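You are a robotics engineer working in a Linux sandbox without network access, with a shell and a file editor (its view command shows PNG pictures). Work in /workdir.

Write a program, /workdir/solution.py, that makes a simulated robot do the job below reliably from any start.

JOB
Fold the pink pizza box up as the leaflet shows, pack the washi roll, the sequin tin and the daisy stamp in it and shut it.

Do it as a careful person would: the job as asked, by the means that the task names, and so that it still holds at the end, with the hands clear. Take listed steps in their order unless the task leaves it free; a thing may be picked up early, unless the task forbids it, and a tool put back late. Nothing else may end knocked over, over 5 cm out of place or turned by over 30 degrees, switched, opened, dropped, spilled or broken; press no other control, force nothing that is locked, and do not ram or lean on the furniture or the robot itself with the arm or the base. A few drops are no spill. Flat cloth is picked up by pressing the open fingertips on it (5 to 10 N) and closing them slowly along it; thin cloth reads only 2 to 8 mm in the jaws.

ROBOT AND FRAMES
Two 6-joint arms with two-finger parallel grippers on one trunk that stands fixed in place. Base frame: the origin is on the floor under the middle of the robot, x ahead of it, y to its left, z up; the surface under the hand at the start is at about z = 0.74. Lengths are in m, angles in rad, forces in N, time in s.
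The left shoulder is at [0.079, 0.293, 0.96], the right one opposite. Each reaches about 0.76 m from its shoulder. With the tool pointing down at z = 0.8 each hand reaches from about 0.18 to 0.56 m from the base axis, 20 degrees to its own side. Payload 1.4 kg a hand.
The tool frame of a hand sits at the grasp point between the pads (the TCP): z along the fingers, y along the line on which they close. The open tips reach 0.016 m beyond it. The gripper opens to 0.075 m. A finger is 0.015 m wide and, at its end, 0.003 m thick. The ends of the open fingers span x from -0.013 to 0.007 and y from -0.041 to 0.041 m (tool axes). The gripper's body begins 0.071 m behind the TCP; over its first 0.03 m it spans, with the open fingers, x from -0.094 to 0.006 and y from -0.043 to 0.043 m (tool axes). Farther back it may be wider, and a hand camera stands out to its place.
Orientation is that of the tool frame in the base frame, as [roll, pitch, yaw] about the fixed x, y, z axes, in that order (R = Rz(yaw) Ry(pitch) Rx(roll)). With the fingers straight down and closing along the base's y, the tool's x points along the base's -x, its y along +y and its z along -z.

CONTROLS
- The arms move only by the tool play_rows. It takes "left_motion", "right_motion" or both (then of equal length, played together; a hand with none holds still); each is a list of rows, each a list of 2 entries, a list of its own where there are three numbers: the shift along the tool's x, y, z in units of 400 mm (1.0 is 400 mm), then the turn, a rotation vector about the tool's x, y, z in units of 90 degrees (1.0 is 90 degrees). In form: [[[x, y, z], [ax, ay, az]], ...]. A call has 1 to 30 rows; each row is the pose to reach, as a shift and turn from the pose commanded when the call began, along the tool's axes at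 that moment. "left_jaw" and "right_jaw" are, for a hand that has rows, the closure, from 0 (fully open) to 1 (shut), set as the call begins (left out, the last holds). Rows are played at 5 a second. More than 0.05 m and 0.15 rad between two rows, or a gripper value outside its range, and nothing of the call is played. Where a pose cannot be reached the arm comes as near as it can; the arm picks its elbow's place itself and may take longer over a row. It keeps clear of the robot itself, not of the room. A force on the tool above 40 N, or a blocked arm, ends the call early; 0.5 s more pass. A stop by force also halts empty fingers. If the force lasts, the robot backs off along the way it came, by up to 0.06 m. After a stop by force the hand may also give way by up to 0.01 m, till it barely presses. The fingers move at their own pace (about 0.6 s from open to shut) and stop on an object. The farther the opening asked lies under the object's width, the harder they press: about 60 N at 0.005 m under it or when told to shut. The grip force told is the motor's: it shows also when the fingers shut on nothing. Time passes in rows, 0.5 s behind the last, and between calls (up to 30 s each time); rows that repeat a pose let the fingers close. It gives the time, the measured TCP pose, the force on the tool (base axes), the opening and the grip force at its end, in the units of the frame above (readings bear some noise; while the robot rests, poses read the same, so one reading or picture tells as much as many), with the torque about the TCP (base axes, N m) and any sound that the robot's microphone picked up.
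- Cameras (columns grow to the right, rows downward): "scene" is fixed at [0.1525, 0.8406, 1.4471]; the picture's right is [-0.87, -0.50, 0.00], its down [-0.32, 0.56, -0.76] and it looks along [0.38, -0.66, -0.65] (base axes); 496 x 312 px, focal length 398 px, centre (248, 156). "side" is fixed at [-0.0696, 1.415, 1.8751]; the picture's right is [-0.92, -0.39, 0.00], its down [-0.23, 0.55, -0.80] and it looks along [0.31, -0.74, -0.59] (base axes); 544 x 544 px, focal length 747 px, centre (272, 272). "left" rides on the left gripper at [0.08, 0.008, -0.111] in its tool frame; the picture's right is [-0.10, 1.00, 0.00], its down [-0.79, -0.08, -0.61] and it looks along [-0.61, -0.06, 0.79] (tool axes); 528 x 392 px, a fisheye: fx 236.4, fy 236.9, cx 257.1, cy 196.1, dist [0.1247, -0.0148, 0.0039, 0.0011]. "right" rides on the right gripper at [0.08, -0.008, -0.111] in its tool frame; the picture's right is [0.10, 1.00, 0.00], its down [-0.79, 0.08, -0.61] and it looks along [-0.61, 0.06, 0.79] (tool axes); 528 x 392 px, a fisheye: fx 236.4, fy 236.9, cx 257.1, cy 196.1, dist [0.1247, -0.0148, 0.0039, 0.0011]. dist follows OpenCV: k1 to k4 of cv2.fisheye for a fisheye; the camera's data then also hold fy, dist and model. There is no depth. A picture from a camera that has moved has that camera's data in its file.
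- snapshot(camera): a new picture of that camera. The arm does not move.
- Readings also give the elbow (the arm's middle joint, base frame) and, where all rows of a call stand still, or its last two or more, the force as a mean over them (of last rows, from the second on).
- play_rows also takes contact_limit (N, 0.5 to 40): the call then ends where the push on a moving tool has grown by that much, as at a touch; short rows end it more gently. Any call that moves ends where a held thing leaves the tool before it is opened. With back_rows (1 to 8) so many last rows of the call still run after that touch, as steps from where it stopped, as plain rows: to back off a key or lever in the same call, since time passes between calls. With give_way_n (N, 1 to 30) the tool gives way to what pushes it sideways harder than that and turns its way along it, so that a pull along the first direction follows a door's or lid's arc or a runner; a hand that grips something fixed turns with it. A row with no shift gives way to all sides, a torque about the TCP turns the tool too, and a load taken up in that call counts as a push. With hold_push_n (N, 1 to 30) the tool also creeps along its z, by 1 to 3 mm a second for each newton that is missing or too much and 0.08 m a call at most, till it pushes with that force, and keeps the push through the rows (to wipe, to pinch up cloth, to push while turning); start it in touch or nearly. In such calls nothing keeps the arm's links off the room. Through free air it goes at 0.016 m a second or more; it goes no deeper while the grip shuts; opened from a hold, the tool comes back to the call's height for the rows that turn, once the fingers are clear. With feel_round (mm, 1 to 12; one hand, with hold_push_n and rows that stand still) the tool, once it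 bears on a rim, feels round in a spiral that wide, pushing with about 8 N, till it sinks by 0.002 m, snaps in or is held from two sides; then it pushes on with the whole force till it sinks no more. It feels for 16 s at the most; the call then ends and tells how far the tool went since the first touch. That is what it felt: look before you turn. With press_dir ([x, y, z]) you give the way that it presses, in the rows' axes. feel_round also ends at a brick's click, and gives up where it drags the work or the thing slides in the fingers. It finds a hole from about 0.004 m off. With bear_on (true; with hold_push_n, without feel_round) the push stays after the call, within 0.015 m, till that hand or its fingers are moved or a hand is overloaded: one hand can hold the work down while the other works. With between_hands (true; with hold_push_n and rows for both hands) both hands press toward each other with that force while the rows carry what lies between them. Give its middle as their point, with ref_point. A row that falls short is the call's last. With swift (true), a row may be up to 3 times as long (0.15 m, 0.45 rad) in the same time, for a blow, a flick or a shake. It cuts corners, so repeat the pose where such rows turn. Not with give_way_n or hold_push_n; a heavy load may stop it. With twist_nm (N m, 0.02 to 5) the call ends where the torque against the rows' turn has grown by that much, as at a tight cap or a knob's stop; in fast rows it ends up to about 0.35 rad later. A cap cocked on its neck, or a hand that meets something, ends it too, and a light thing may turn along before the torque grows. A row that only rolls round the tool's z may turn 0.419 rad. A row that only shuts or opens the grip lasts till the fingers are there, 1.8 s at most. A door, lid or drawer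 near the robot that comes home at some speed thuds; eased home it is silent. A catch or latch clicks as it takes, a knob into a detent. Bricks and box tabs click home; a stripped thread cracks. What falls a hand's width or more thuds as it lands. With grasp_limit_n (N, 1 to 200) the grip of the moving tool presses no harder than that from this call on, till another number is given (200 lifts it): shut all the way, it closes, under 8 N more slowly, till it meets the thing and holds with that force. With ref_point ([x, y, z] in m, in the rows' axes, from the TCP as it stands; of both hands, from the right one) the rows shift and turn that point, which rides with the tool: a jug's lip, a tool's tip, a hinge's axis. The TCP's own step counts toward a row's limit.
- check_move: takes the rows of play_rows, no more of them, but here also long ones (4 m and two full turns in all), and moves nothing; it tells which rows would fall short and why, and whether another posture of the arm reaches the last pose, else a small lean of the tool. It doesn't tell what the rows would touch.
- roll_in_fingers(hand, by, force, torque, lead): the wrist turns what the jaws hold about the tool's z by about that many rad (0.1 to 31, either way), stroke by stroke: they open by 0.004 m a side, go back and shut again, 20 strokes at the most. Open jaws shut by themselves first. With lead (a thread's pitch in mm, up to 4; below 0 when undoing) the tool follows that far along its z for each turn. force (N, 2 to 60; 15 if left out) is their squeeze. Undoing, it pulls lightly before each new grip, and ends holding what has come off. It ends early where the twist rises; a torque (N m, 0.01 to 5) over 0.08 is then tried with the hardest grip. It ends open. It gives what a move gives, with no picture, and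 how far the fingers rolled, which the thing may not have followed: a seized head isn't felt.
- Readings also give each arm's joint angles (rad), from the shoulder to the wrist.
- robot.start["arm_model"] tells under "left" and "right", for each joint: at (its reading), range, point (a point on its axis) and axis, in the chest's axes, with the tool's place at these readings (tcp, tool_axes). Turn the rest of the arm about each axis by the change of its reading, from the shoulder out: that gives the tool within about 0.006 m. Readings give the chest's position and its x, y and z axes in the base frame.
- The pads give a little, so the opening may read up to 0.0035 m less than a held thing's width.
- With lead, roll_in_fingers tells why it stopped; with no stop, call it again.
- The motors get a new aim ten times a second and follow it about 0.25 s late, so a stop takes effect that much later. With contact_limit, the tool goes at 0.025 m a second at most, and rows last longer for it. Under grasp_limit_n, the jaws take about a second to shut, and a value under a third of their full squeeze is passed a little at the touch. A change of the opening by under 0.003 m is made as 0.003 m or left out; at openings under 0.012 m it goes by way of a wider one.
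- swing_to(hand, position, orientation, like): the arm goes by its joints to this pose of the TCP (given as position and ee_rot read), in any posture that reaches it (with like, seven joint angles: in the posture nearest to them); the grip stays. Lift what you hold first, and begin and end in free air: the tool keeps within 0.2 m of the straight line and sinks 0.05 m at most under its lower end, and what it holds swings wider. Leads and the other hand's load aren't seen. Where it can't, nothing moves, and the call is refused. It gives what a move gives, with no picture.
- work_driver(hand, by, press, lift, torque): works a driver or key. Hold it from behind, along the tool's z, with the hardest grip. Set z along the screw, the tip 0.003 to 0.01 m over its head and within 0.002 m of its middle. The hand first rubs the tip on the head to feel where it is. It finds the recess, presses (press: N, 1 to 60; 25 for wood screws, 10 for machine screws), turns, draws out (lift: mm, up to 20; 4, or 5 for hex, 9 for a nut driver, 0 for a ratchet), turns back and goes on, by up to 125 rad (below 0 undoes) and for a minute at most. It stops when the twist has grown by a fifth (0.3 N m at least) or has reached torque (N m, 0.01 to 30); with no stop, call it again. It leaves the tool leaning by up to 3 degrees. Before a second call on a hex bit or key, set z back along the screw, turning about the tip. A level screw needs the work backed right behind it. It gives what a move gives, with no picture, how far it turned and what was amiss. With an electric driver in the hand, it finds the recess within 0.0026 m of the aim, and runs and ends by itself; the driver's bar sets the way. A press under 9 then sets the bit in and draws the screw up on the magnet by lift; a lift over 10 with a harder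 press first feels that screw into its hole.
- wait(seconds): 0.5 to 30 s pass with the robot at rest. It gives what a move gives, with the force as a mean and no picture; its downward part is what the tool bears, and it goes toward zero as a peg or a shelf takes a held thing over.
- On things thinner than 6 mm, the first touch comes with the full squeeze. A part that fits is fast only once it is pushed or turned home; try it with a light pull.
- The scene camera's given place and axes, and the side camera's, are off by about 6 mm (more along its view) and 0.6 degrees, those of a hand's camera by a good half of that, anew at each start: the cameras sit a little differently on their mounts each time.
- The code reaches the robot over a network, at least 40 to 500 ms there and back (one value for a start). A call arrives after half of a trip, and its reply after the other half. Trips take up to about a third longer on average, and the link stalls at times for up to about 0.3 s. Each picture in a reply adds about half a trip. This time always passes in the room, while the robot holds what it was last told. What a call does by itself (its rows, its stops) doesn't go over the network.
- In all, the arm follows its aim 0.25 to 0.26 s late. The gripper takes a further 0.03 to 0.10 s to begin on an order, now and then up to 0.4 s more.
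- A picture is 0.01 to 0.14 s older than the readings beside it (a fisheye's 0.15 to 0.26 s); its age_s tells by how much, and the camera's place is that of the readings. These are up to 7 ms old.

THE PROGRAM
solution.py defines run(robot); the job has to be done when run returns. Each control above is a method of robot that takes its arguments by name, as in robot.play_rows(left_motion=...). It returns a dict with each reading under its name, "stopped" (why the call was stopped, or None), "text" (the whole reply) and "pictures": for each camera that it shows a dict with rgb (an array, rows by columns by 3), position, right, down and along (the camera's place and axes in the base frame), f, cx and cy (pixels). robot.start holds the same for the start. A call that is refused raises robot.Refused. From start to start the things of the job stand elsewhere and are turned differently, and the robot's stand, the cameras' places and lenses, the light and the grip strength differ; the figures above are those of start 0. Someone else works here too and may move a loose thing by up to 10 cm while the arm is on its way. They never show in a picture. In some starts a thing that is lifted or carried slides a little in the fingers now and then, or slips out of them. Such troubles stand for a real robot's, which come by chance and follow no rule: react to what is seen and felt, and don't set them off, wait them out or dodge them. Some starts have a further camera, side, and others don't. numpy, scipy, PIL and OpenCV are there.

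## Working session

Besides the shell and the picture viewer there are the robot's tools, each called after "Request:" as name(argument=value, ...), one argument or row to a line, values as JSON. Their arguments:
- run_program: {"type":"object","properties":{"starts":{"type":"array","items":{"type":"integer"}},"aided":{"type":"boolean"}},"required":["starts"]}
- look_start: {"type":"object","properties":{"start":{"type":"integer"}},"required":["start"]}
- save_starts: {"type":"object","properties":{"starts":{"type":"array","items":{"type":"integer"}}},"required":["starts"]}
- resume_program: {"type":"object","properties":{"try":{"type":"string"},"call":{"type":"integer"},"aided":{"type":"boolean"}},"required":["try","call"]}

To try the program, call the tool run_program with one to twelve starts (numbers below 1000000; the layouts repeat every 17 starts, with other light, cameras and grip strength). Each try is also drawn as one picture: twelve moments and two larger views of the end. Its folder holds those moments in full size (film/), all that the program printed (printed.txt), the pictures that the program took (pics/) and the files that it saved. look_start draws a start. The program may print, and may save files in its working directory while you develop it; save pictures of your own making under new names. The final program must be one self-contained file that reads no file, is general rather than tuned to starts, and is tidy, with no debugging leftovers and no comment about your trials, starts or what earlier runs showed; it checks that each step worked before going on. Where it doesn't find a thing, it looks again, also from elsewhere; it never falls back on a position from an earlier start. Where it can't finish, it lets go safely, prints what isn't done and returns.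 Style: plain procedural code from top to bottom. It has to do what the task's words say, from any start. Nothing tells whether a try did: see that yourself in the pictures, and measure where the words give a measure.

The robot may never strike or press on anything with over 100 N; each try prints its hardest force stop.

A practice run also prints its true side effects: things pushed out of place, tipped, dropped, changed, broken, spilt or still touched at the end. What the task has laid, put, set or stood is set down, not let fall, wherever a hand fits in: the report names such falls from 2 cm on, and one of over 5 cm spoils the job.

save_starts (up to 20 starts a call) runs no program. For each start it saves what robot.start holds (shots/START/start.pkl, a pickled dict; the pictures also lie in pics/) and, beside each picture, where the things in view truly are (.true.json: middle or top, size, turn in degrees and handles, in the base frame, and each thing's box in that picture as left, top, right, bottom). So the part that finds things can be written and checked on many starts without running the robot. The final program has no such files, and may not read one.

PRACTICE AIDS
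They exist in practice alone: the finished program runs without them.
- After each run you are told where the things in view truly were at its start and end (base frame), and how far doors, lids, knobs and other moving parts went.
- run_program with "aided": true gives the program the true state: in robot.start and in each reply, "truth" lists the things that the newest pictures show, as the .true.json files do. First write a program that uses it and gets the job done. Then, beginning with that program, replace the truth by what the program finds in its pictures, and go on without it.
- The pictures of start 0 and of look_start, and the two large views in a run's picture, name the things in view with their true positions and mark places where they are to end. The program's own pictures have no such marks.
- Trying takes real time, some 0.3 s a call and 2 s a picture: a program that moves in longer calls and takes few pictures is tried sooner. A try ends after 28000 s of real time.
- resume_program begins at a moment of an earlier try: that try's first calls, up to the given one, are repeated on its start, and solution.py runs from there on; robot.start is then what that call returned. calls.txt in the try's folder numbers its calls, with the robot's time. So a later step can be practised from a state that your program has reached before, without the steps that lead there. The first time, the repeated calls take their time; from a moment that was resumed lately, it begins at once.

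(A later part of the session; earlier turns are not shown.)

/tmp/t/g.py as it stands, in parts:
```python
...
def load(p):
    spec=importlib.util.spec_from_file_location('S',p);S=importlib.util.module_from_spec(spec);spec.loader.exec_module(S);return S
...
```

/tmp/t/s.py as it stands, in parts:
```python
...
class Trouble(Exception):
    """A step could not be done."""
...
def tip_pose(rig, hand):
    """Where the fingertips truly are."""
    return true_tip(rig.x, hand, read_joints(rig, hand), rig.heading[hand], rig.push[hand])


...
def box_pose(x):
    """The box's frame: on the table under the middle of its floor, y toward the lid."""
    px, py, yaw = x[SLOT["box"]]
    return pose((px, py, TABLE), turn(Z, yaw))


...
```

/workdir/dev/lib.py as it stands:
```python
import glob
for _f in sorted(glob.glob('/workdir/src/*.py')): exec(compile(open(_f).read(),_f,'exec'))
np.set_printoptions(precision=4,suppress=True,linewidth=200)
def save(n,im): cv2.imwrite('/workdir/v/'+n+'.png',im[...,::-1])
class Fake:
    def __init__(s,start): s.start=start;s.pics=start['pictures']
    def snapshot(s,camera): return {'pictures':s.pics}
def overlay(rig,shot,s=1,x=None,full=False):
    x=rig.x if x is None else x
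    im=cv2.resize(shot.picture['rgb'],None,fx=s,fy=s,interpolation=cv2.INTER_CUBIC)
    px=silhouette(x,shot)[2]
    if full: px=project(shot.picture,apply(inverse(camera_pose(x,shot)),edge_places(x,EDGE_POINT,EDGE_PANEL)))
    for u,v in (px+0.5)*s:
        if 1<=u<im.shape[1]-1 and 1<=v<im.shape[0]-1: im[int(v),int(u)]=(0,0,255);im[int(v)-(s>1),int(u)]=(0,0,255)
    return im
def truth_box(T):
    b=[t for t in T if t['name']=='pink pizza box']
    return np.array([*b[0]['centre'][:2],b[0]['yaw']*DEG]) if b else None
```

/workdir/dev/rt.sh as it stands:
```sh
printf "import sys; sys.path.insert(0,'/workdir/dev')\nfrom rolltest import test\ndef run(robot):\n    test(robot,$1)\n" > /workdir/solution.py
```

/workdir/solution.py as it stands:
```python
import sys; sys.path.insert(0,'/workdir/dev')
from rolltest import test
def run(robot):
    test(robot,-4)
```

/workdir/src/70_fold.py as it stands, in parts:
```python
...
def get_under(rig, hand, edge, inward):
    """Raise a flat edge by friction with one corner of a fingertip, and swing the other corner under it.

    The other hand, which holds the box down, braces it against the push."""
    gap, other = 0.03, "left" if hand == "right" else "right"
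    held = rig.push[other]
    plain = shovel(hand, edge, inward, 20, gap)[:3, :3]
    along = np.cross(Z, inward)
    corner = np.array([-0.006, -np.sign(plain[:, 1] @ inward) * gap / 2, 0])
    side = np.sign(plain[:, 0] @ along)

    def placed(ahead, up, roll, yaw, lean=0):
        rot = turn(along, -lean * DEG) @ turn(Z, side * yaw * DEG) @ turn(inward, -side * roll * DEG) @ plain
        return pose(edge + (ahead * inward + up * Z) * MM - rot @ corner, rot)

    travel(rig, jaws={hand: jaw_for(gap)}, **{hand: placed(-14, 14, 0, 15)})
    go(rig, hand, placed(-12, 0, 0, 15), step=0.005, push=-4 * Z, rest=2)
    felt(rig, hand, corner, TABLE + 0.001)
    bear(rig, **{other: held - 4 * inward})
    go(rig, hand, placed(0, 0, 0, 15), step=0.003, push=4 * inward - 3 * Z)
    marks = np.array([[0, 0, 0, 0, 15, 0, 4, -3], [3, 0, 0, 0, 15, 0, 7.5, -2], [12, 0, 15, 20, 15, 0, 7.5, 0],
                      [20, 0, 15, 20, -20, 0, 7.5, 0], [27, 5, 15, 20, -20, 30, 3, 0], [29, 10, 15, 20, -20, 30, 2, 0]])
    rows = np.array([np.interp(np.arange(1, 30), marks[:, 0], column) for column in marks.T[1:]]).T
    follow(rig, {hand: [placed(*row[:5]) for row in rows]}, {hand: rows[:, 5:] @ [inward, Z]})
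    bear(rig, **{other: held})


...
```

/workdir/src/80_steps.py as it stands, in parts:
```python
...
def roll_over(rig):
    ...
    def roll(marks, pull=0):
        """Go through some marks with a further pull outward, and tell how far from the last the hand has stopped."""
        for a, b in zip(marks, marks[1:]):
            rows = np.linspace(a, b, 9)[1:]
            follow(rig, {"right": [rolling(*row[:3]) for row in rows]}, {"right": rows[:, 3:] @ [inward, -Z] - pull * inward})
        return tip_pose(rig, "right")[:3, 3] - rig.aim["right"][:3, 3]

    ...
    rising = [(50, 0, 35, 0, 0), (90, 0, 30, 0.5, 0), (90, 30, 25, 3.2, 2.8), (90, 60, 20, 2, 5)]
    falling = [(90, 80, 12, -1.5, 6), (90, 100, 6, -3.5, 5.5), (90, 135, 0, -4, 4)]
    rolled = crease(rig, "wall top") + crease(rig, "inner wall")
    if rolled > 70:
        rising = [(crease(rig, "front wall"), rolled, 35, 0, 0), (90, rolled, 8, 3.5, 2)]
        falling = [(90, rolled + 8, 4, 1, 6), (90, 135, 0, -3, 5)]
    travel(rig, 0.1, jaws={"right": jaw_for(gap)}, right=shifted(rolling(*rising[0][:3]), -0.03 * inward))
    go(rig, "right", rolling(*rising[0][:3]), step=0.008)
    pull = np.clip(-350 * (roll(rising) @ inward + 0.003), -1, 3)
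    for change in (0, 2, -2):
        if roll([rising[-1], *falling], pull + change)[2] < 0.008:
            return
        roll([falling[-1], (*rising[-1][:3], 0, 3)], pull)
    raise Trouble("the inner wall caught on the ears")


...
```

View /workdir/v/ends.png

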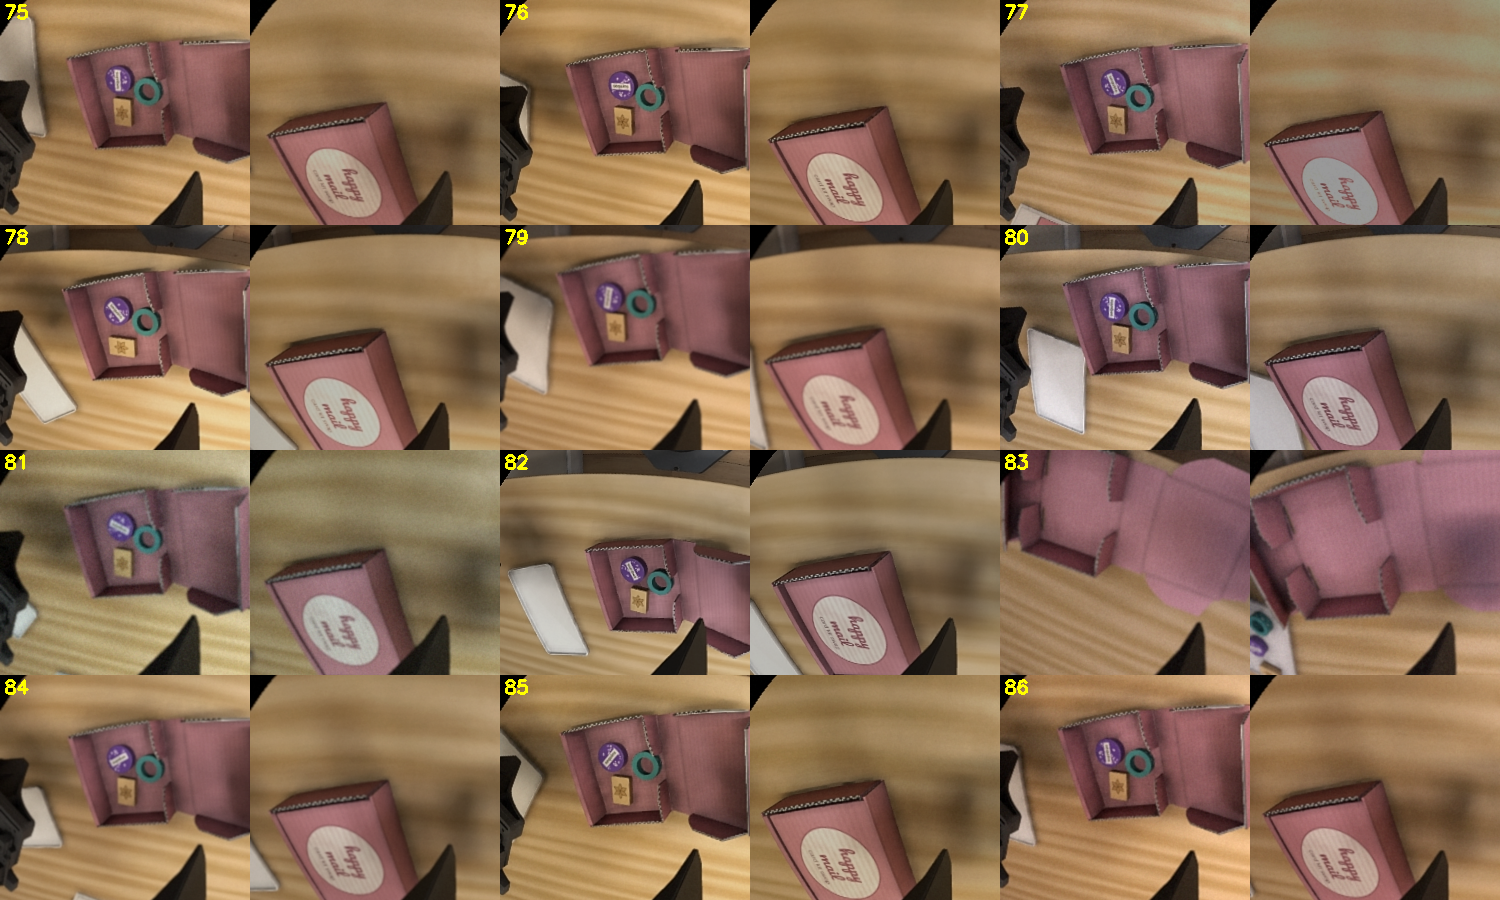

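```bash
cd /workdir && cat > dev/rolllag.py <<'E'
import sys,glob,pickle; sys.path.insert(0,'/workdir/dev')
from harness import *
for d in sorted(sum([glob.glob(f'/workdir/runs/{a}*') for a in sys.argv[1:]],[])):
    try:L=pickle.load(open(d+'/log.pkl','rb'))
    except Exception: continue
    s='';last=None
    for e in L:
        r=e['r']
        names=[x[0] for x in e['stack']]
        if 'roll_over' in names and 'follow' in names and 'travel' not in names and 'hold_down' not in names and 'go' not in names and 'right_position' in r:
            rig=SimpleNamespace(**e['rig']);rig.reply=r
            inward=box_pose(rig.x)[:3,1]
            d3=tip_pose(rig,'right')[:3,3]-rig.aim['right'][:3,3]
            s+=f" ({d3@inward*1e3:.1f},{d3[2]*1e3:.1f})"
    if s: print(d.split('/')[-1],s[:200])
E
python3 dev/rolllag.py 09 10 11 2>&1 | tail -60
```

```text
091_start19  (-0.8,-1.3) (-3.2,-4.4) (-4.8,-8.6) (-7.6,-7.4) (-13.1,-6.2) (-11.8,-5.5)
092_start18  (-1.6,-1.7) (-5.5,-6.3) (-5.0,-9.5) (-7.8,-1.9) (-13.8,-5.9) (-11.8,-6.3)
092_start21  (-2.4,-2.1) (-1.5,-5.9) (-2.8,-8.4) (-6.2,-6.5) (-13.9,-8.7) (-13.0,-7.4)
092_start23  (-2.3,-3.3) (-5.1,-5.7) (-4.8,-9.1) (-8.3,-6.2) (-13.8,-6.9) (-12.3,-6.3)
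092_start24  (-2.9,-2.7) (-2.0,-4.3) (-1.8,-7.4) (-8.6,-13.0) (-13.1,-9.0) (-12.2,-6.3)
092_start25  (-2.5,-1.9) (-4.6,-5.5) (-4.4,-8.8) (-7.6,-8.0) (-13.5,-6.4) (-12.3,-6.9)
092_start26  (-2.5,-2.2) (-4.4,-6.6) (-5.6,-8.6) (-8.6,-8.0) (-13.5,-5.8) (-11.8,-6.7)
092_start27  (-2.6,-2.5) (-5.1,-6.9) (-6.5,-9.8) (-10.3,-2.7) (-16.1,-5.8) (-12.5,-8.6)
092_start29  (-2.4,-1.9) (-4.0,-5.1) (-3.7,-7.3) (-10.3,-11.8) (-12.9,-6.6) (-12.0,-5.5)
092_start31  (-1.2,-2.5) (-3.4,-6.7) (-4.4,-9.3) (-7.3,-8.0) (-13.6,-7.0) (-12.6,-7.8)
092_start32  (-1.8,-2.3) (-4.0,-6.0) (-4.7,-8.4) (-8.3,-4.2) (-16.1,-8.8) (-12.1,-6.4)
092_start33  (-1.5,-4.2) (-5.3,-5.9) (-7.5,-9.3) (-10.7,-2.0) (-11.3,8.4) (-14.1,-3.6)
096_start34  (-0.4,-1.8) (-4.9,-5.6) (-6.5,-9.3) (-9.9,-1.0) (-15.7,-7.6) (-11.7,-5.2)
096_start35  (-1.4,-2.4) (-4.3,-6.0) (-4.2,-8.5) (-9.7,-12.2) (-13.0,-6.8) (-11.9,-5.2)
096_start36  (-0.3,-1.8) (-2.6,-4.8) (-4.3,-9.0) (-7.8,-2.9) (-17.5,-11.5) (-11.7,-6.2)
096_start37  (-0.8,-0.9) (-3.2,-4.3) (-3.0,-6.1) (-5.8,-1.3) (-7.2,8.1) (-13.2,-3.2)
096_start38  (-1.1,-1.4) (-1.7,-4.8) (-3.2,-8.6) (-6.7,-6.3) (-13.4,-6.3) (-13.0,-5.4)
096_start39  (-1.7,-1.5) (-4.7,-5.2) (-4.2,-7.8) (-7.0,-7.5) (-12.9,-6.6) (-12.2,-6.0)
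096_start40  (-1.3,-2.1) (-4.2,-5.9) (-6.6,-8.1) (-9.7,0.2) (-10.4,9.1) (-3.1,27.5)
096_start41  (-2.0,-2.4) (-1.7,-5.5) (-3.7,-7.5) (-7.1,-2.8) (-16.8,-14.2) (-11.6,-6.1)
096_start42  (-1.6,-2.2) (-5.2,-6.7) (-6.0,-9.4) (-8.9,-8.6) (-14.0,-7.0) (-12.1,-6.0)
096_start43  (-1.8,-2.8) (-4.8,-5.7) (-5.0,-8.9) (-8.2,-7.6) (-12.9,-5.9) (-11.4,-5.6)
096_start44  (-2.6,-3.2) (-5.6,-7.0) (-6.0,-9.8) (-9.7,-4.8) (-14.7,-7.7) (-10.2,-8.1)
096_start45  (-3.0,-2.3) (-6.8,-6.3) (-7.0,-9.1) (-10.1,-0.0) (-10.9,7.9) (-10.6,-5.1)
097_start42  (-1.5,-1.7) (-4.8,-5.9) (-5.4,-8.5) (-8.4,-6.2) (-14.2,-7.3) (-13.0,-5.9)
098_start46  (-1.9,-1.3) (-5.1,-5.4) (-4.3,-7.2) (-6.4,-7.5) (-12.0,-5.4) (-10.9,-6.0)
098_start47  (-1.8,-2.5) (-5.8,-7.4) (-6.5,-8.9) (-8.8,-2.5) (-13.7,-6.6) (-12.6,-5.3)
098_start48  (-1.5,-2.9) (-3.8,-6.2) (-4.8,-8.7) (-7.4,-6.0) (-13.3,-7.0) (-11.1,-7.7)
098_start49  (-2.0,-3.3) (-3.8,-5.6) (-4.5,-8.6) (-7.8,-3.2) (-16.8,-11.3) (-11.2,-5.1)
098_start50  (-1.6,-2.5) (-4.0,-6.0) (-4.5,-8.6) (-7.5,-4.3) (-16.1,-11.7) (-12.0,-5.4)
098_start51  (-0.9,-1.8) (-3.7,-6.9) (-5.7,-9.1) (-9.2,-3.0) (-17.7,-9.0) (-12.5,-6.4)
098_start52  (-1.7,-1.3) (-4.2,-5.6) (-4.3,-8.0) (-10.2,-11.6) (-12.3,-5.9) (-11.7,-5.3)
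098_start53  (-1.5,-1.9) (-3.7,-5.3) (-3.9,-8.4) (-6.7,-5.2) (-14.0,-8.4) (-12.1,-5.8)
098_start54  (0.4,-0.6) (-2.3,-5.1) (-4.0,-5.7) (-6.5,-0.9) (-13.6,-9.0) (-12.0,-6.0)
098_start55  (-1.1,-1.5) (-2.7,-4.5) (-3.7,-7.4) (-6.3,-6.2) (-13.2,-7.6) (-13.8,-4.7)
098_start56  (-2.2,-2.2) (-5.1,-6.3) (-6.1,-9.5) (-9.3,-2.2) (-14.5,-6.7) (-12.3,-5.7)
098_start57  (-1.8,-2.4) (-3.4,-5.2) (-4.5,-8.4) (-7.1,-4.3) (-15.9,-11.2) (-12.4,-5.7)
105_start80  (-2.2,-2.6) (-4.6,-6.8) (-4.9,-8.2) (-7.3,-1.2) (-13.9,-8.2) (-11.3,-5.7)
105_start82  (-1.3,-2.9) (-4.2,-6.6) (-4.2,-8.6) (-8.9,-12.6) (-13.7,-6.6) (-11.9,-6.8)
105_start83  (-2.1,-1.5) (-2.6,-4.4) (-2.8,-7.3) (-9.0,-11.7) (-12.7,-6.7) (-12.8,-4.9)
108_start83  (-2.5,-2.5) (-4.6,-7.6) (-8.7,-7.6) (-12.2,0.4) (-12.9,11.6) (-5.8,24.6)
109_start83  (-2.8,-2.2) (-4.5,-7.3) (-8.8,-5.8) (-19.4,-8.6) (-20.9,1.9) (-15.9,-5.3)
110_start83  (-2.3,-1.4) (0.4,-3.3) (-0.8,-2.3) (-15.2,-6.1) (-16.3,7.1) (-6.9,24.9)
111_start83  (-2.4,-1.1) (0.9,-3.6) (-0.3,-3.1) (-14.8,-6.3) (-15.0,3.3) (-13.3,11.2) (-5.7,23.2)
112_start83  (-2.8,-1.9) (-5.0,-8.6) (-11.3,-6.8) (-17.2,-3.7) (-21.5,-0.3) (-17.1,5.5) (-10.1,18.6)
113_start83  (-3.0,-1.4) (-4.3,-7.0) (-7.8,-7.0) (-11.4,0.6) (-14.0,3.7) (-5.7,23.8) (-19.1,-12.5) (-22.9,-5.5) (-25.0,7.4) (-15.9,26.5) (-20.9,-14.6) (-14.1,-15.0) (-17.2,-8.2) (-15.0,-7.0)
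114_start83  (-2.3,-1.1) (0.5,-4.0) (0.3,-5.0) (-2.3,0.2) (-3.1,9.0) (3.7,27.2) (-3.7,-7.2) (-8.8,-7.8) (-14.4,-10.6) (-11.4,-2.1)
```

```bash
cd /workdir && cat src/30_move.py; cat src/90_run.py
```

```text
# ---------------------------------------------------------------- moving

NO_PUSH = np.zeros(3)


def dead_band(hand, q):
    """How far each joint trails its order through friction."""
    return np.array([0.007, 0.014, 0.014, 0.014, 0.013, 0.013]) + [0, 0.001, 0, 0, 0, 0] * np.abs(weight_torques(hand, q))


def blend(a, b, share):
    twist = unspin(a[:3, :3].T @ b[:3, :3])
    return pose(a[:3, 3] + share * (b[:3, 3] - a[:3, 3]), a[:3, :3] @ spin(share * twist))


def ask(rig, control, **arguments):
    """Use one of the robot's controls, and count the clicks that its microphone hears."""
    reply = getattr(rig.robot, control)(**arguments)
    rig.clicks += (reply.get("heard") or "").count("click")
    return reply


def play(rig, orders, jaws=None, **options):
    """Send TCP poses to the robot as rows, both hands in step."""
    count = max(len(path) for path in orders.values())
    paths = {hand: [rig.ordered[hand]] + path + path[-1:] * (count - len(path)) for hand, path in orders.items()}
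    steps = []
    for i in range(count):
        parts = max(len(between(path[i], path[i + 1], 0.048, 0.145)) for path in paths.values())
        for k in range(1, parts + 1):
            steps.append({hand: blend(path[i], path[i + 1], k / parts) for hand, path in paths.items()})
    for first in range(0, len(steps), 30):
        batch = steps[first:first + 30]
        call = dict(options)
        for hand in paths:
            back = inverse(rig.ordered[hand])
            rows = [back @ step[hand] for step in batch]
            call[hand + "_motion"] = [[(m[:3, 3] / 0.4).tolist(), (unspin(m[:3, :3]) / (np.pi / 2)).tolist()] for m in rows]
            if jaws and hand in jaws:
                call[hand + "_jaw"] = rig.jaw[hand] = float(jaws[hand])
        rig.reply = ask(rig, "play_rows", **call)
        stop = rig.reply["stopped"]
        short = next((f"{key}: {text}" for key, text in rig.reply.items() if "out of reach" in key), None)
        rig.ordered.update(batch[int(re.search(r"row (\d+)", short)[1]) - 1 if short else -1])
        if stop:
            rig.ordered = {hand: read_tcp(rig.reply, hand) for hand in HANDS}
        if stop or short:
            for hand in HANDS:
                rig.aim[hand], rig.push[hand] = reachable(hand, tip_pose(rig, hand)), NO_PUSH
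            raise (Slip if "left the tool" in (stop or "") else Trouble)(f"a move ended early ({stop or short})")


def follow(rig, paths, pushes=None, jaws=None, rest=1, **options):
    """Move the fingertips through poses, one a row, leading each joint by its friction.

    pushes gives a hand a force (base axes) to bear on what it touches: one to build up to, or one a row."""
    orders = {}
    for hand, path in paths.items():
        before = start = motor_angles(rig, hand, rig.aim[hand], rig.push[hand])
        forces = np.asarray((pushes or {}).get(hand, rig.push[hand]), float)
        if forces.ndim == 1:
            path = path + path[-1:] * (int(np.linalg.norm(forces - rig.push[hand]) / 2.5) - len(path))
            forces = np.linspace(rig.push[hand], forces, len(path) + 1)[1:]
        orders[hand] = []
        last = joints_for(hand, rig.aim[hand])
        for tip, force in zip(path, forces):
            if joint_room(hand, tip) < -0.02:
                raise Trouble(f"the {hand} arm can't reach {np.round(tip[:3, 3], 3)}")
            q, plain = motor_angles(rig, hand, tip, force), joints_for(hand, tip)
            heading = rig.heading[hand] = np.clip(rig.heading[hand] + (plain - last) / 0.002, -1, 1)
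            lead = heading * (dead_band(hand, q) + BACKLASH) + jacobian(hand, q).T @ force / STIFFNESS
            ordered = np.clip(q + lead, JOINT_RANGE[:, 0] + 0.01, JOINT_RANGE[:, 1] - 0.01)
            orders[hand].append(forward(hand, ordered) @ TIP_TO_TCP)
            before, last = q, plain
        orders[hand] += orders[hand][-1:] * rest
        rig.aim[hand], rig.push[hand] = path[-1], forces[-1]
        fade_drift(rig, hand, np.exp(-np.linalg.norm(before - start)))
    play(rig, orders, jaws, **options)


def go(rig, hand, *poses, jaw=None, push=None, step=0.02, swing=0.1, **options):
    """Move one hand along straight lines through the poses."""
    follow(rig, {hand: through([rig.aim[hand], *poses], step, swing)},
           None if push is None else {hand: push}, None if jaw is None else {hand: jaw}, **options)


def bear(rig, **pushes):
    """Change what the hands push with, where they are."""
    follow(rig, {hand: [rig.aim[hand]] for hand in pushes}, pushes)


def pause(rig, seconds):
    rig.reply = ask(rig, "wait", seconds=seconds)


def arc_by_joints(hand, a, b):
    """Poses from a (left out) to b with all joints turning evenly."""
    qa, qb = joints_for(hand, a), joints_for(hand, b)
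    count = int(max(np.abs(qb - qa).max() / 0.11, np.linalg.norm(b[:3, 3] - a[:3, 3]) / 0.03)) + 1
    return [forward(hand, qa + (qb - qa) * k / count) for k in range(1, count + 1)]


def reachable(hand, tip):
    """The pose itself, or one near it where a joint would run out."""
    margin = np.array([0.02, 0.02, 0.04, 0.02, 0.02, 0.02])
    return forward(hand, np.clip(joints_for(hand, tip), JOINT_RANGE[:, 0] + margin, JOINT_RANGE[:, 1] - margin))


def raised(hand, tip, height):
    """The same pose, no lower than a height over the table."""
    return reachable(hand, shifted(tip, Z * max(TABLE + height - tip[2, 3], 0)))


def travel_path(rig, hand, tip, height):
    """Up to a height over the table, across and down to a pose."""
    a, b = raised(hand, rig.aim[hand], height), raised(hand, tip, height)
    across = [raised(hand, m, height) for m in arc_by_joints(hand, a, b)]
    return [reachable(hand, m) for m in between(rig.aim[hand], a, 0.02) + across + between(b, tip, 0.02)]


def travel(rig, height=0.09, jaws=None, **tips):
    follow(rig, {hand: travel_path(rig, hand, tip, height) for hand, tip in tips.items()}, jaws=jaws, rest=2)


def reorder(rig, hand):
    """Order the hand's pose afresh. Rows count from the last order, which is in doubt after a move has ended early."""
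    ordered = rig.ordered[hand]
    rig.reply = ask(rig, "swing_to", hand=hand, position=ordered[:3, 3].tolist(), like=rig.reply[hand + "_joint angles"],
                    orientation=Rotation.from_matrix(ordered[:3, :3]).as_euler("xyz").tolist())
# ---------------------------------------------------------------- the job

TRIES = 4
STEPS = [
    ("find the box", find_box),
    ("learn how the arms sit", learn_arms),
    ("fold the left side up", fold_left_side),
    ("fold the right side up", fold_right_side),
    ("fold the left front ear in", lambda rig: fold_ear(rig, "left front ear", FRONT_EARS_WAY, (30, 180))),
    ("fold the right front ear in", lambda rig: fold_ear(rig, "right front ear", FRONT_EARS_WAY, (15, 185))),
    ("fold the left back ear in", lambda rig: fold_ear(rig, "left back ear", BACK_EARS_WAY, (45, -140))),
    ("fold the right back ear in", lambda rig: fold_ear(rig, "right back ear", BACK_EARS_WAY, (-45, -152))),
    ("fold the front wall up", raise_front_wall),
    ("roll the inner wall over", roll_inner_wall),
    ("fold the back wall up", raise_back_wall),
    ("fold the left wing in", fold_left_wing),
    ("fold the right wing in", fold_right_wing),
    ("fold the flap in", fold_flap),
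    ("pack the washi roll", lambda rig: pack(rig, "washi roll")),
    ("pack the sequin tin", lambda rig: pack(rig, "sequin tin")),
    ("pack the daisy stamp", lambda rig: pack(rig, "daisy stamp")),
    ("shut the lid", shut_lid)]


def retire(rig, *hands):
    """Have hands stop pushing, let go, back off and park, as far as they can."""
    for hand in hands:
        with suppress(Trouble, rig.robot.Refused):
            rig.aim[hand] = reachable(hand, tip_pose(rig, hand))
            rig.push[hand] = NO_PUSH
            set_jaw(rig, hand, np.clip(rig.reply[hand + "_finger_gap"] + 0.012, 0.03, JAW_SPAN), 3)
        with suppress(Trouble, rig.robot.Refused):
            go(rig, hand, reachable(hand, backed(rig.aim[hand], 0.06)), step=0.01)
    for hand in hands:
        with suppress(Trouble, rig.robot.Refused):
            go(rig, hand, reachable(hand, shifted(rig.aim[hand], (0, HANDS[hand] * 0.03, 0.03))), step=0.05)
        with suppress(Trouble, rig.robot.Refused):
            travel(rig, 0.2, **{hand: parked(hand)})
            reorder(rig, hand)


def withdraw(rig):
    """Get both hands clear. A box that is held tipped up is laid flat first."""
    if holds_front(rig) and crease(rig, "floor") > 3:
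        retire(rig, "left")
        with suppress(Trouble, rig.robot.Refused):
            bend(rig, {"right": FRONT_GRIP}, {"floor": 0})
        retire(rig, "right")
    else:
        retire(rig, *HANDS)


def do_step(rig, what, step):
    """Try a step a few times, letting go and finding the box anew after a mishap."""
    lost = False
    for _ in range(TRIES):
        try:
            if lost:
                find_box(rig, [hinge for hinge in HINGES if hinge in what or (hinge == "back wall" and crease(rig, hinge) > 10)])
            lost = False
            if step(rig):
                return True
            print(f"Tried to {what}, but it didn't hold.")
        except (Trouble, rig.robot.Refused) as trouble:
            print(f"Tried to {what}, but {trouble}.")
            withdraw(rig)
            lost = True
    return False


def run(robot):
    rig = new_rig(robot)
    for number, (what, step) in enumerate(STEPS):
        if not do_step(rig, what, step):
            withdraw(rig)
            print("Not done: " + "; ".join(what for what, _ in STEPS[number:]) + ".")
            return
```

```bash
cd /workdir && python3 - <<'E'
p='src/80_steps.py';s=open(p).read()
old=s[s.index("    pull = np.clip(-350"):s.index('    raise Trouble("the inner wall caught on the ears")')]
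new='''    first = np.clip(-350 * (roll(rising) @ inward + 0.003), 0, 2)
    for pull in (first, 0.4, -0.6, 1.5):
        if roll([rising[-1], *falling], pull)[2] < 0.008:
            return
        roll([falling[-1], (*rising[-1][:3], 0, 3)], first)
'''
s=s.replace(old,new);open(p,'w').write(s)
p='src/70_fold.py';s=open(p).read()
s=s.replace("go(rig, hand, placed(-12, 0, 0, 15), step=0.005, push=-4 * Z, rest=2)","go(rig, hand, placed(-12, 0, 0, 15), step=0.002, push=-4 * Z, rest=2)")
open(p,'w').write(s)
E
cat dev/lib.py | head -20; sh dev/rt.sh 3; cat solution.py
```

```text
import glob
for _f in sorted(glob.glob('/workdir/src/*.py')): exec(compile(open(_f).read(),_f,'exec'))
np.set_printoptions(precision=4,suppress=True,linewidth=200)
def save(n,im): cv2.imwrite('/workdir/v/'+n+'.png',im[...,::-1])
class Fake:
    def __init__(s,start): s.start=start;s.pics=start['pictures']
    def snapshot(s,camera): return {'pictures':s.pics}
def overlay(rig,shot,s=1,x=None,full=False):
    x=rig.x if x is None else x
    im=cv2.resize(shot.picture['rgb'],None,fx=s,fy=s,interpolation=cv2.INTER_CUBIC)
    px=silhouette(x,shot)[2]
    if full: px=project(shot.picture,apply(inverse(camera_pose(x,shot)),edge_places(x,EDGE_POINT,EDGE_PANEL)))
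    for u,v in (px+0.5)*s:
        if 1<=u<im.shape[1]-1 and 1<=v<im.shape[0]-1: im[int(v),int(u)]=(0,0,255);im[int(v)-(s>1),int(u)]=(0,0,255)
    return im
def truth_box(T):
    b=[t for t in T if t['name']=='pink pizza box']
    return np.array([*b[0]['centre'][:2],b[0]['yaw']*DEG]) if b else None
import sys; sys.path.insert(0,'/workdir/dev')
from rolltest import test
def run(robot):
    test(robot,3)
```

Request:
resume_program(
  try="104_start83",
  call=290,
  aided=true,
)

```text
start 83: the program ran to its end; ended at 909 s after 40 calls; force stops 0; side effects: none; picture: runs/115_start83/film.png
truly, at the start (base frame, m): pink pizza box middle [0.452, 0.18, 0.741], turned -19.0 degrees; washi roll middle [0.454, -0.085, 0.752], turned -117.0 degrees; pink pizza box inside top [0.453, 0.181, 0.743], turned -19.0 degrees; sequin tin middle [0.507, -0.139, 0.752], turned -105.0 degrees; daisy stamp middle [0.58, -0.155, 0.753], turned -125.0 degrees; pink pizza box left front ear middle [0.326, 0.123, 0.741], turned to -0.0 degrees (shut 90.0, open 0.0); pink pizza box inner wall middle [0.404, 0.04, 0.741], turned to 0.0 degrees (shut 90.0, open 0.0); pink pizza box left side middle [0.357, 0.213, 0.741], turned to -0.0 degrees (shut 90.0, open 0.0); pink pizza box wall top middle [0.413, 0.066, 0.741], turned to -0.0 degrees (shut 90.0, open 0.0); goods tray middle [0.512, -0.129, 0.746], turned -117.0 degrees; pink pizza box front wall middle [0.422, 0.092, 0.741], turned to -0.0 degrees (shut 90.0, open 0.0); pink pizza box left back ear middle [0.388, 0.3, 0.741], turned to 0.0 degrees (shut 90.0, open 0.0); pink pizza box right front ear middle [0.516, 0.057, 0.741], turned to -0.0 degrees (shut 90.0, open 0.0); pink pizza box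 back wall middle [0.483, 0.268, 0.741], turned to -0.0 degrees (shut 90.0, open 0.0); pink pizza box right side middle [0.547, 0.146, 0.741], turned to -0.0 degrees (shut 90.0, open 0.0); pink pizza box left lid wing middle [0.428, 0.383, 0.741], turned to 0.0 degrees (shut 90.0, open 0.0)
truly, at the end (base frame, m): pink pizza box middle [0.339, 0.188, 0.742], turned 3.0 degrees; washi roll middle [0.454, -0.085, 0.752], turned -117.0 degrees; pink pizza box inside top [0.339, 0.189, 0.743], turned 3.0 degrees; sequin tin middle [0.507, -0.139, 0.752], turned -105.0 degrees; daisy stamp middle [0.58, -0.155, 0.753], turned -125.0 degrees; pink pizza box right back ear middle [0.385, 0.258, 0.766], turned to 86.2 degrees (shut 90.0, open 0.0); pink pizza box lid middle [0.328, 0.369, 0.742], turned to -0.0 degrees (shut 90.0, open 0.0); pink pizza box back wall middle [0.333, 0.281, 0.742], turned to 0.0 degrees (shut 90.0, open 0.0); pink pizza box left back ear middle [0.285, 0.252, 0.766], turned to 87.0 degrees (shut 90.0, open 0.0); pink pizza box wall top middle [0.343, 0.122, 0.79], turned to 80.1 degrees (shut 90.0, open 0.0); pink pizza box right lid wing middle [0.417, 0.377, 0.742], turned to 0.3 degrees (shut 90.0, open 0.0); pink pizza box front wall middle [0.343, 0.118, 0.766], turned to 89.5 degrees (shut 90.0, open 0.0); pink pizza box right front ear middle [0.39, 0.125, 0.766], turned to 89.6 degrees (shut 90.0, open 0.0); pink pizza box inner wall middle [0.343, 0.125, 0.767], turned to 98.9 degrees (shut 90.0, open 0.0); pink pizza box lid flap middle [0.323, 0.452, 0.742], turned to 0.2 degrees (shut 90.0, open 0.0); pink pizza box left lid wing middle [0.238, 0.366, 0.742], turned to 0.6 degrees (shut 90.0, open 0.0)
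truly, parts that move: pink pizza box left front ear turns from 90 (shut) to 0 (open) degrees: -0 at the start, -0 to 110.4 on the way, 89.6 at the end; pink pizza box inner wall turns from 90 (shut) to 0 (open) degrees: 0 at the start, 0 to 106.6 on the way, 98.9 at the end; pink pizza box left side turns from 90 (shut) to 0 (open) degrees: -0 at the start, -0 to 91.6 on the way, 88.7 at the end; pink pizza box wall top turns from 90 (shut) to 0 (open) degrees: -0 at the start, -0 to 98 on the way, 80.1 at the end; pink pizza box front wall turns from 90 (shut) to 0 (open) degrees: -0 at the start, -0 to 93 on the way, 89.5 at the end; pink pizza box left back ear turns from 90 (shut) to 0 (open) degrees: 0 at the start, 0 to 87.3 on the way, 87 at the end; pink pizza box right front ear turns from 90 (shut) to 0 (open) degrees: -0 at the start, -0 to 120.2 on the way, 89.6 at the end; pink pizza box back wall turns from 90 (shut) to 0 (open) degrees: -0 at the start, -0.3 to 2 on the way, 0 at the end
[5 815s] start Rfe=88 Lbe=87 Rbe=86 fw=50 top=1 in=1 box 338,168,4 est+11-1-0
[11 834s] roll Lfe=90 Rfe=90 fw=90 top=3 in=2 box 338,168,4 tilt 2 est+11+2-0 |r at -1,-95,78.4 err -0.6,-2.9,-1.8 F [-3 -5  1]
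[12 837s] roll Lfe=103 Rfe=120 fw=93 top=26 in=12 box 338,168,4 est+11+2-0 |r at -1,-76,69.9 err -0.8,-3.8,-7.7 F [-4 -7  1]
[13 840s] roll Lfe=108 Rfe=120 fw=93 top=56 in=12 box 338,168,4 est+11+2-0 |r at -1,-65,58.7 err -0.8,-8.0,-7.1 F [-3 -8  4]
[14 842s] roll Lfe=110 Rfe=110 fw=92 top=66 in=14 box 338,168,4 est+11+2-0 |r at -0,-64,56.9 err -0.4,-11.4,0.7 F [-3 -3  9]
[15 845s] roll Lfe=109 Rfe=109 fw=90 top=85 in=16 box 338,168,4 est+11+2-0 |r at 1,-66,48.8 err 0.7,-14.9,4.0 F [-3 -3 10]
[16 848s] roll Lfe=108 Rfe=108 fw=90 top=85 in=16 box 338,168,4 est+11+2-0 |r at 1,-67,49.2 err 1.3,-6.5,24.1 F [-3 -2 14]
[17 850s] roll Lfe=89 Rfe=88 fw=76 top=85 in=10 box 338,168,4 est+11+2-0 |r at -1,-77,53.1 err -1.3,-19.8,-12.6 F [3 3 2]
[18 853s] roll Lfe=103 Rfe=103 fw=91 top=85 in=12 box 338,168,4 est+11+2-0 |r at -0,-64,48.6 err -0.1,-11.8,-7.7 F [-3 -4  5]
[19 856s] roll Lfe=94 Rfe=94 fw=89 top=97 in=20 box 338,168,4 est+11+2-0 |r at -1,-68,42.0 err -0.7,-16.8,-2.9 F [-3 -4  8]
[20 859s] roll Lfe=90 Rfe=90 fw=89 top=98 in=60 box 338,168,4 est+11+2-0 |r at -1,-76,19.2 err -0.7,-15.8,-5.8 F [-4 -3  4]
[21 861s] go Lfe=90 Rfe=90 fw=89 top=96 in=51 box 338,168,4 est+11+2-0 |r at 0,-62,21.0 err 0.0,-6.0,0.0 F [-3 -5  2]
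[28 878s] bear Lfe=90 Rfe=90 fw=90 top=78 in=102 box 339,188,3 est+10-18+1 |r at 3,-51,23.7 err 2.6,4.5,2.7 F [-2 -2 16]
   [29] ['heard: click, click']
[29 879s] bear Lfe=90 Rfe=90 fw=90 top=80 in=100 box 339,188,3 est+10-18+1 |r at 3,-51,24.0 err 3.1,4.7,3.0 F [ 1  1 19]
[30 881s] bear Lfe=90 Rfe=90 fw=90 top=80 in=100 box 339,188,3 est+10-18+1 |r at 2,-52,21.1 err 1.9,3.5,0.1 F [4 5 4]
OK
[39 908s] end Rfe=90 Lbe=87 Rbe=86 fw=90 top=80 in=99 box 339,188,3 est+12-1+0
```

```bash
cd /workdir && sh dev/rt.sh -4
```

```text
(no output)
```

Request:
resume_program(
  try="104_start83",
  call=290,
  aided=true,
)

```text
start 83: the program ran to its end; ended at 908 s after 40 calls; force stops 0; side effects: none; picture: runs/116_start83/film.png
truly, at the start (base frame, m): pink pizza box middle [0.452, 0.18, 0.741], turned -19.0 degrees; washi roll middle [0.454, -0.085, 0.752], turned -117.0 degrees; pink pizza box inside top [0.453, 0.181, 0.743], turned -19.0 degrees; sequin tin middle [0.507, -0.139, 0.752], turned -105.0 degrees; daisy stamp middle [0.58, -0.155, 0.753], turned -125.0 degrees; pink pizza box left front ear middle [0.326, 0.123, 0.741], turned to -0.0 degrees (shut 90.0, open 0.0); pink pizza box inner wall middle [0.404, 0.04, 0.741], turned to 0.0 degrees (shut 90.0, open 0.0); pink pizza box left side middle [0.357, 0.213, 0.741], turned to -0.0 degrees (shut 90.0, open 0.0); pink pizza box wall top middle [0.413, 0.066, 0.741], turned to -0.0 degrees (shut 90.0, open 0.0); goods tray middle [0.512, -0.129, 0.746], turned -117.0 degrees; pink pizza box front wall middle [0.422, 0.092, 0.741], turned to -0.0 degrees (shut 90.0, open 0.0); pink pizza box left back ear middle [0.388, 0.3, 0.741], turned to 0.0 degrees (shut 90.0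, open 0.0); pink pizza box right front ear middle [0.516, 0.057, 0.741], turned to -0.0 degrees (shut 90.0, open 0.0); pink pizza box back wall middle [0.483, 0.268, 0.741], turned to -0.0 degrees (shut 90.0, open 0.0); pink pizza box right side middle [0.547, 0.146, 0.741], turned to -0.0 degrees (shut 90.0, open 0.0); pink pizza box left lid wing middle [0.428, 0.383, 0.741], turned to 0.0 degrees (shut 90.0, open 0.0)
truly, at the end (base frame, m): pink pizza box middle [0.34, 0.184, 0.742], turned 3.0 degrees; washi roll middle [0.454, -0.085, 0.752], turned -117.0 degrees; pink pizza box inside top [0.339, 0.186, 0.743], turned 3.0 degrees; sequin tin middle [0.507, -0.139, 0.752], turned -105.0 degrees; daisy stamp middle [0.58, -0.155, 0.753], turned -125.0 degrees; pink pizza box right back ear middle [0.386, 0.254, 0.766], turned to 86.3 degrees (shut 90.0, open 0.0); pink pizza box lid middle [0.329, 0.365, 0.742], turned to 0.1 degrees (shut 90.0, open 0.0); pink pizza box back wall middle [0.334, 0.277, 0.742], turned to -0.0 degrees (shut 90.0, open 0.0); pink pizza box wall top middle [0.343, 0.118, 0.79], turned to 79.9 degrees (shut 90.0, open 0.0); pink pizza box left back ear middle [0.286, 0.248, 0.766], turned to 87.1 degrees (shut 90.0, open 0.0); pink pizza box right lid wing middle [0.418, 0.373, 0.742], turned to 0.3 degrees (shut 90.0, open 0.0); pink pizza box front wall middle [0.344, 0.115, 0.766], turned to 89.5 degrees (shut 90.0, open 0.0); pink pizza box right front ear middle [0.391, 0.121, 0.766], turned to 89.6 degrees (shut 90.0, open 0.0); pink pizza box inner wall middle [0.343, 0.122, 0.767], turned to 99.1 degrees (shut 90.0, open 0.0); pink pizza box lid flap middle [0.324, 0.448, 0.742], turned to 0.1 degrees (shut 90.0, open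 0.0); pink pizza box left lid wing middle [0.239, 0.362, 0.742], turned to 0.6 degrees (shut 90.0, open 0.0)
truly, parts that move: pink pizza box left front ear turns from 90 (shut) to 0 (open) degrees: -0 at the start, -0 to 105.8 on the way, 89.6 at the end; pink pizza box inner wall turns from 90 (shut) to 0 (open) degrees: 0 at the start, 0 to 110 on the way, 99.1 at the end; pink pizza box left side turns from 90 (shut) to 0 (open) degrees: -0 at the start, -0 to 91.6 on the way, 88.7 at the end; pink pizza box wall top turns from 90 (shut) to 0 (open) degrees: -0 at the start, -0 to 98.1 on the way, 79.9 at the end; pink pizza box front wall turns from 90 (shut) to 0 (open) degrees: -0 at the start, -0 to 92.2 on the way, 89.5 at the end; pink pizza box left back ear turns from 90 (shut) to 0 (open) degrees: 0 at the start, 0 to 87.3 on the way, 87.1 at the end; pink pizza box right front ear turns from 90 (shut) to 0 (open) degrees: -0 at the start, -0 to 110.4 on the way, 89.6 at the end; pink pizza box back wall turns from 90 (shut) to 0 (open) degrees: -0 at the start, -0.8 to 1.5 on the way, -0 at the end
[5 815s] start Rfe=88 Lbe=87 Rbe=86 fw=50 top=1 in=1 box 338,168,4 est+11-1-0
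[11 835s] roll Lfe=89 Rfe=89 fw=86 top=3 in=2 box 338,168,4 tilt 1 est+11-5-0 |r at -0,-94,78.2 err -0.0,-2.7,-1.9 F [-3 -4  1]
[12 838s] roll Lfe=100 Rfe=110 fw=92 top=19 in=12 box 338,168,4 est+11-5-0 |r at -0,-71,73.6 err -0.1,1.1,-4.0 F [-3 -6  2]
[13 840s] roll Lfe=103 Rfe=110 fw=92 top=53 in=12 box 338,168,4 est+11-5-0 |r at 1,-57,61.0 err 0.6,0.5,-4.7 F [-3 -5  4]
[14 843s] roll Lfe=106 Rfe=106 fw=92 top=65 in=15 box 338,168,4 est+11-5-0 |r at 1,-54,56.4 err 0.9,-1.6,0.1 F [-2 -4  7]
[15 846s] roll Lfe=96 Rfe=95 fw=89 top=93 in=22 box 338,168,4 est+11-5-0 |r at 1,-59,41.1 err 1.1,-7.3,-3.8 F [-3 -3  6]
[16 848s] roll Lfe=90 Rfe=90 fw=89 top=98 in=61 box 338,168,4 est+11-5-0 |r at 1,-70,21.8 err 0.5,-10.3,-3.3 F [-2 -2  4]
[17 850s] go Lfe=90 Rfe=90 fw=88 top=94 in=48 box 338,168,4 est+11-5-0 |r at 1,-54,25.3 err 0.8,1.1,4.3 F [-3 -6  1]
[24 866s] bear Lfe=90 Rfe=90 fw=90 top=76 in=94 box 338,180,4 tilt 1 est+11-17-0 |r at 2,-50,28.7 err 2.1,5.6,7.7 F [0 0 3]
   [29] ['heard: click, click']
[29 878s] bear Lfe=90 Rfe=90 fw=90 top=80 in=100 box 339,184,3 tilt 1 est+10-21+1 |r at 3,-48,26.6 err 3.4,7.5,5.6 F [ 0  0 19]
[30 880s] bear Lfe=90 Rfe=90 fw=90 top=80 in=100 box 340,184,3 tilt 1 est+9-21+1 |r at 2,-49,24.1 err 2.4,6.1,3.1 F [-2 -2  3]
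OK
[39 907s] end Rfe=90 Lbe=87 Rbe=86 fw=90 top=80 in=99 box 340,184,3 est+11-0+0
```

```bash
cd /workdir && sh dev/rt.sh 5.5
```

```text
(no output)
```

Request:
resume_program(
  try="104_start83",
  call=290,
  aided=true,
)

```text
start 83: the program ran to its end; ended at 909 s after 39 calls; force stops 0; side effects: none; picture: runs/117_start83/film.png
truly, at the start (base frame, m): pink pizza box middle [0.452, 0.18, 0.741], turned -19.0 degrees; washi roll middle [0.454, -0.085, 0.752], turned -117.0 degrees; pink pizza box inside top [0.453, 0.181, 0.743], turned -19.0 degrees; sequin tin middle [0.507, -0.139, 0.752], turned -105.0 degrees; daisy stamp middle [0.58, -0.155, 0.753], turned -125.0 degrees; pink pizza box left front ear middle [0.326, 0.123, 0.741], turned to -0.0 degrees (shut 90.0, open 0.0); pink pizza box inner wall middle [0.404, 0.04, 0.741], turned to 0.0 degrees (shut 90.0, open 0.0); pink pizza box left side middle [0.357, 0.213, 0.741], turned to -0.0 degrees (shut 90.0, open 0.0); pink pizza box wall top middle [0.413, 0.066, 0.741], turned to -0.0 degrees (shut 90.0, open 0.0); goods tray middle [0.512, -0.129, 0.746], turned -117.0 degrees; pink pizza box front wall middle [0.422, 0.092, 0.741], turned to -0.0 degrees (shut 90.0, open 0.0); pink pizza box left back ear middle [0.388, 0.3, 0.741], turned to 0.0 degrees (shut 90.0, open 0.0); pink pizza box right front ear middle [0.516, 0.057, 0.741], turned to -0.0 degrees (shut 90.0, open 0.0); pink pizza box back wall middle [0.483, 0.268, 0.741], turned to -0.0 degrees (shut 90.0, open 0.0); pink pizza box right side middle [0.547, 0.146, 0.741], turned to -0.0 degrees (shut 90.0, open 0.0); pink pizza box left lid wing middle [0.428, 0.383, 0.741], turned to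 0.0 degrees (shut 90.0, open 0.0)
truly, at the end (base frame, m): pink pizza box middle [0.339, 0.19, 0.742], turned 4.0 degrees; washi roll middle [0.454, -0.085, 0.752], turned -117.0 degrees; pink pizza box inside top [0.339, 0.192, 0.743], turned 4.0 degrees; sequin tin middle [0.507, -0.139, 0.752], turned -105.0 degrees; daisy stamp middle [0.58, -0.155, 0.753], turned -125.0 degrees; pink pizza box right back ear middle [0.384, 0.261, 0.766], turned to 86.2 degrees (shut 90.0, open 0.0); pink pizza box lid middle [0.327, 0.371, 0.742], turned to -0.0 degrees (shut 90.0, open 0.0); pink pizza box back wall middle [0.333, 0.283, 0.742], turned to -0.0 degrees (shut 90.0, open 0.0); pink pizza box left back ear middle [0.285, 0.254, 0.766], turned to 87.1 degrees (shut 90.0, open 0.0); pink pizza box right lid wing middle [0.416, 0.38, 0.742], turned to 0.3 degrees (shut 90.0, open 0.0); pink pizza box wall top middle [0.343, 0.125, 0.79], turned to 80.3 degrees (shut 90.0, open 0.0); pink pizza box front wall middle [0.344, 0.121, 0.766], turned to 89.5 degrees (shut 90.0, open 0.0); pink pizza box right front ear middle [0.391, 0.128, 0.766], turned to 89.6 degrees (shut 90.0, open 0.0); pink pizza box lid flap middle [0.321, 0.454, 0.742], turned to 0.1 degrees (shut 90.0, open 0.0); pink pizza box inner wall middle [0.343, 0.128, 0.767], turned to 98.7 degrees (shut 90.0, open 0.0); pink pizza box left lid wing middle [0.237, 0.368, 0.742], turned to 0.6 degrees (shut 90.0, open 0.0)
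truly, parts that move: pink pizza box left front ear turns from 90 (shut) to 0 (open) degrees: -0 at the start, -0 to 112.5 on the way, 89.6 at the end; pink pizza box inner wall turns from 90 (shut) to 0 (open) degrees: 0 at the start, 0 to 106.9 on the way, 98.7 at the end; pink pizza box left side turns from 90 (shut) to 0 (open) degrees: -0 at the start, -0 to 91.6 on the way, 88.7 at the end; pink pizza box wall top turns from 90 (shut) to 0 (open) degrees: -0 at the start, -0 to 98.4 on the way, 80.3 at the end; pink pizza box front wall turns from 90 (shut) to 0 (open) degrees: -0 at the start, -0 to 93.2 on the way, 89.5 at the end; pink pizza box left back ear turns from 90 (shut) to 0 (open) degrees: 0 at the start, 0 to 87.3 on the way, 87.1 at the end; pink pizza box right front ear turns from 90 (shut) to 0 (open) degrees: -0 at the start, -0 to 122.3 on the way, 89.6 at the end; pink pizza box back wall turns from 90 (shut) to 0 (open) degrees: -0 at the start, -0.5 to 2.6 on the way, -0 at the end
[5 815s] start Rfe=88 Lbe=87 Rbe=86 fw=50 top=1 in=1 box 338,168,4 est+11-1-0
[11 835s] roll Lfe=90 Rfe=90 fw=90 top=3 in=2 box 338,168,4 tilt 3 est+10+4-0 |r at -0,-95,78.4 err -0.5,-3.5,-1.8 F [-4 -4  0]
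[12 838s] roll Lfe=104 Rfe=122 fw=93 top=27 in=12 box 338,168,4 tilt 1 est+10+4-0 |r at -1,-77,70.4 err -0.7,-4.7,-7.2 F [-4 -8  2]
[13 840s] roll Lfe=110 Rfe=122 fw=93 top=59 in=12 box 338,168,4 est+10+4-0 |r at -1,-67,56.9 err -0.6,-10.3,-8.9 F [-3 -8  5]
[14 843s] roll Lfe=112 Rfe=112 fw=92 top=66 in=13 box 338,168,4 est+10+4-0 |r at -0,-66,56.8 err -0.2,-14.3,0.6 F [-3 -4  9]
[15 846s] roll Lfe=112 Rfe=113 fw=92 top=70 in=14 box 338,168,4 est+10+4-0 |r at 1,-68,56.7 err 0.9,-16.4,11.8 F [-4 -3 13]
[16 849s] roll Lfe=110 Rfe=111 fw=91 top=86 in=13 box 338,168,4 est+10+4-0 |r at 2,-69,50.2 err 1.5,-9.0,25.1 F [-3 -2 14]
[17 851s] roll Lfe=90 Rfe=90 fw=78 top=86 in=7 box 338,168,4 est+10+4-0 |r at -1,-78,53.1 err -1.0,-20.9,-12.6 F [3 3 2]
[18 854s] roll Lfe=102 Rfe=102 fw=91 top=86 in=10 box 338,168,4 est+10+4-0 |r at 0,-67,49.3 err 0.0,-15.0,-7.0 F [-3 -5  6]
[19 857s] roll Lfe=99 Rfe=98 fw=91 top=94 in=13 box 338,168,4 est+10+4-0 |r at -0,-68,45.7 err -0.2,-17.2,0.8 F [-3 -4  9]
[20 859s] roll Lfe=92 Rfe=92 fw=91 top=98 in=57 box 338,168,4 est+10+4-0 |r at -1,-77,22.4 err -0.6,-17.1,-2.7 F [-2 -1  4]
[21 861s] go Lfe=90 Rfe=90 fw=90 top=96 in=49 box 338,168,4 est+10+4-0 |r at -0,-63,22.8 err -0.1,-7.5,1.8 F [-3 -5  3]
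   [28] ['heard: click, click']
[28 879s] bear Lfe=90 Rfe=90 fw=90 top=80 in=100 box 339,190,4 est+9-18-0 |r at 4,-51,25.3 err 3.8,5.0,4.3 F [ 1  1 17]
[29 881s] bear Lfe=90 Rfe=90 fw=90 top=80 in=100 box 339,190,4 est+9-18-0 |r at 3,-52,22.8 err 2.9,3.8,1.8 F [ 0 -1  2]
OK
[38 907s] end Rfe=90 Lbe=87 Rbe=86 fw=90 top=80 in=99 box 339,190,4 est+11+0-0
```

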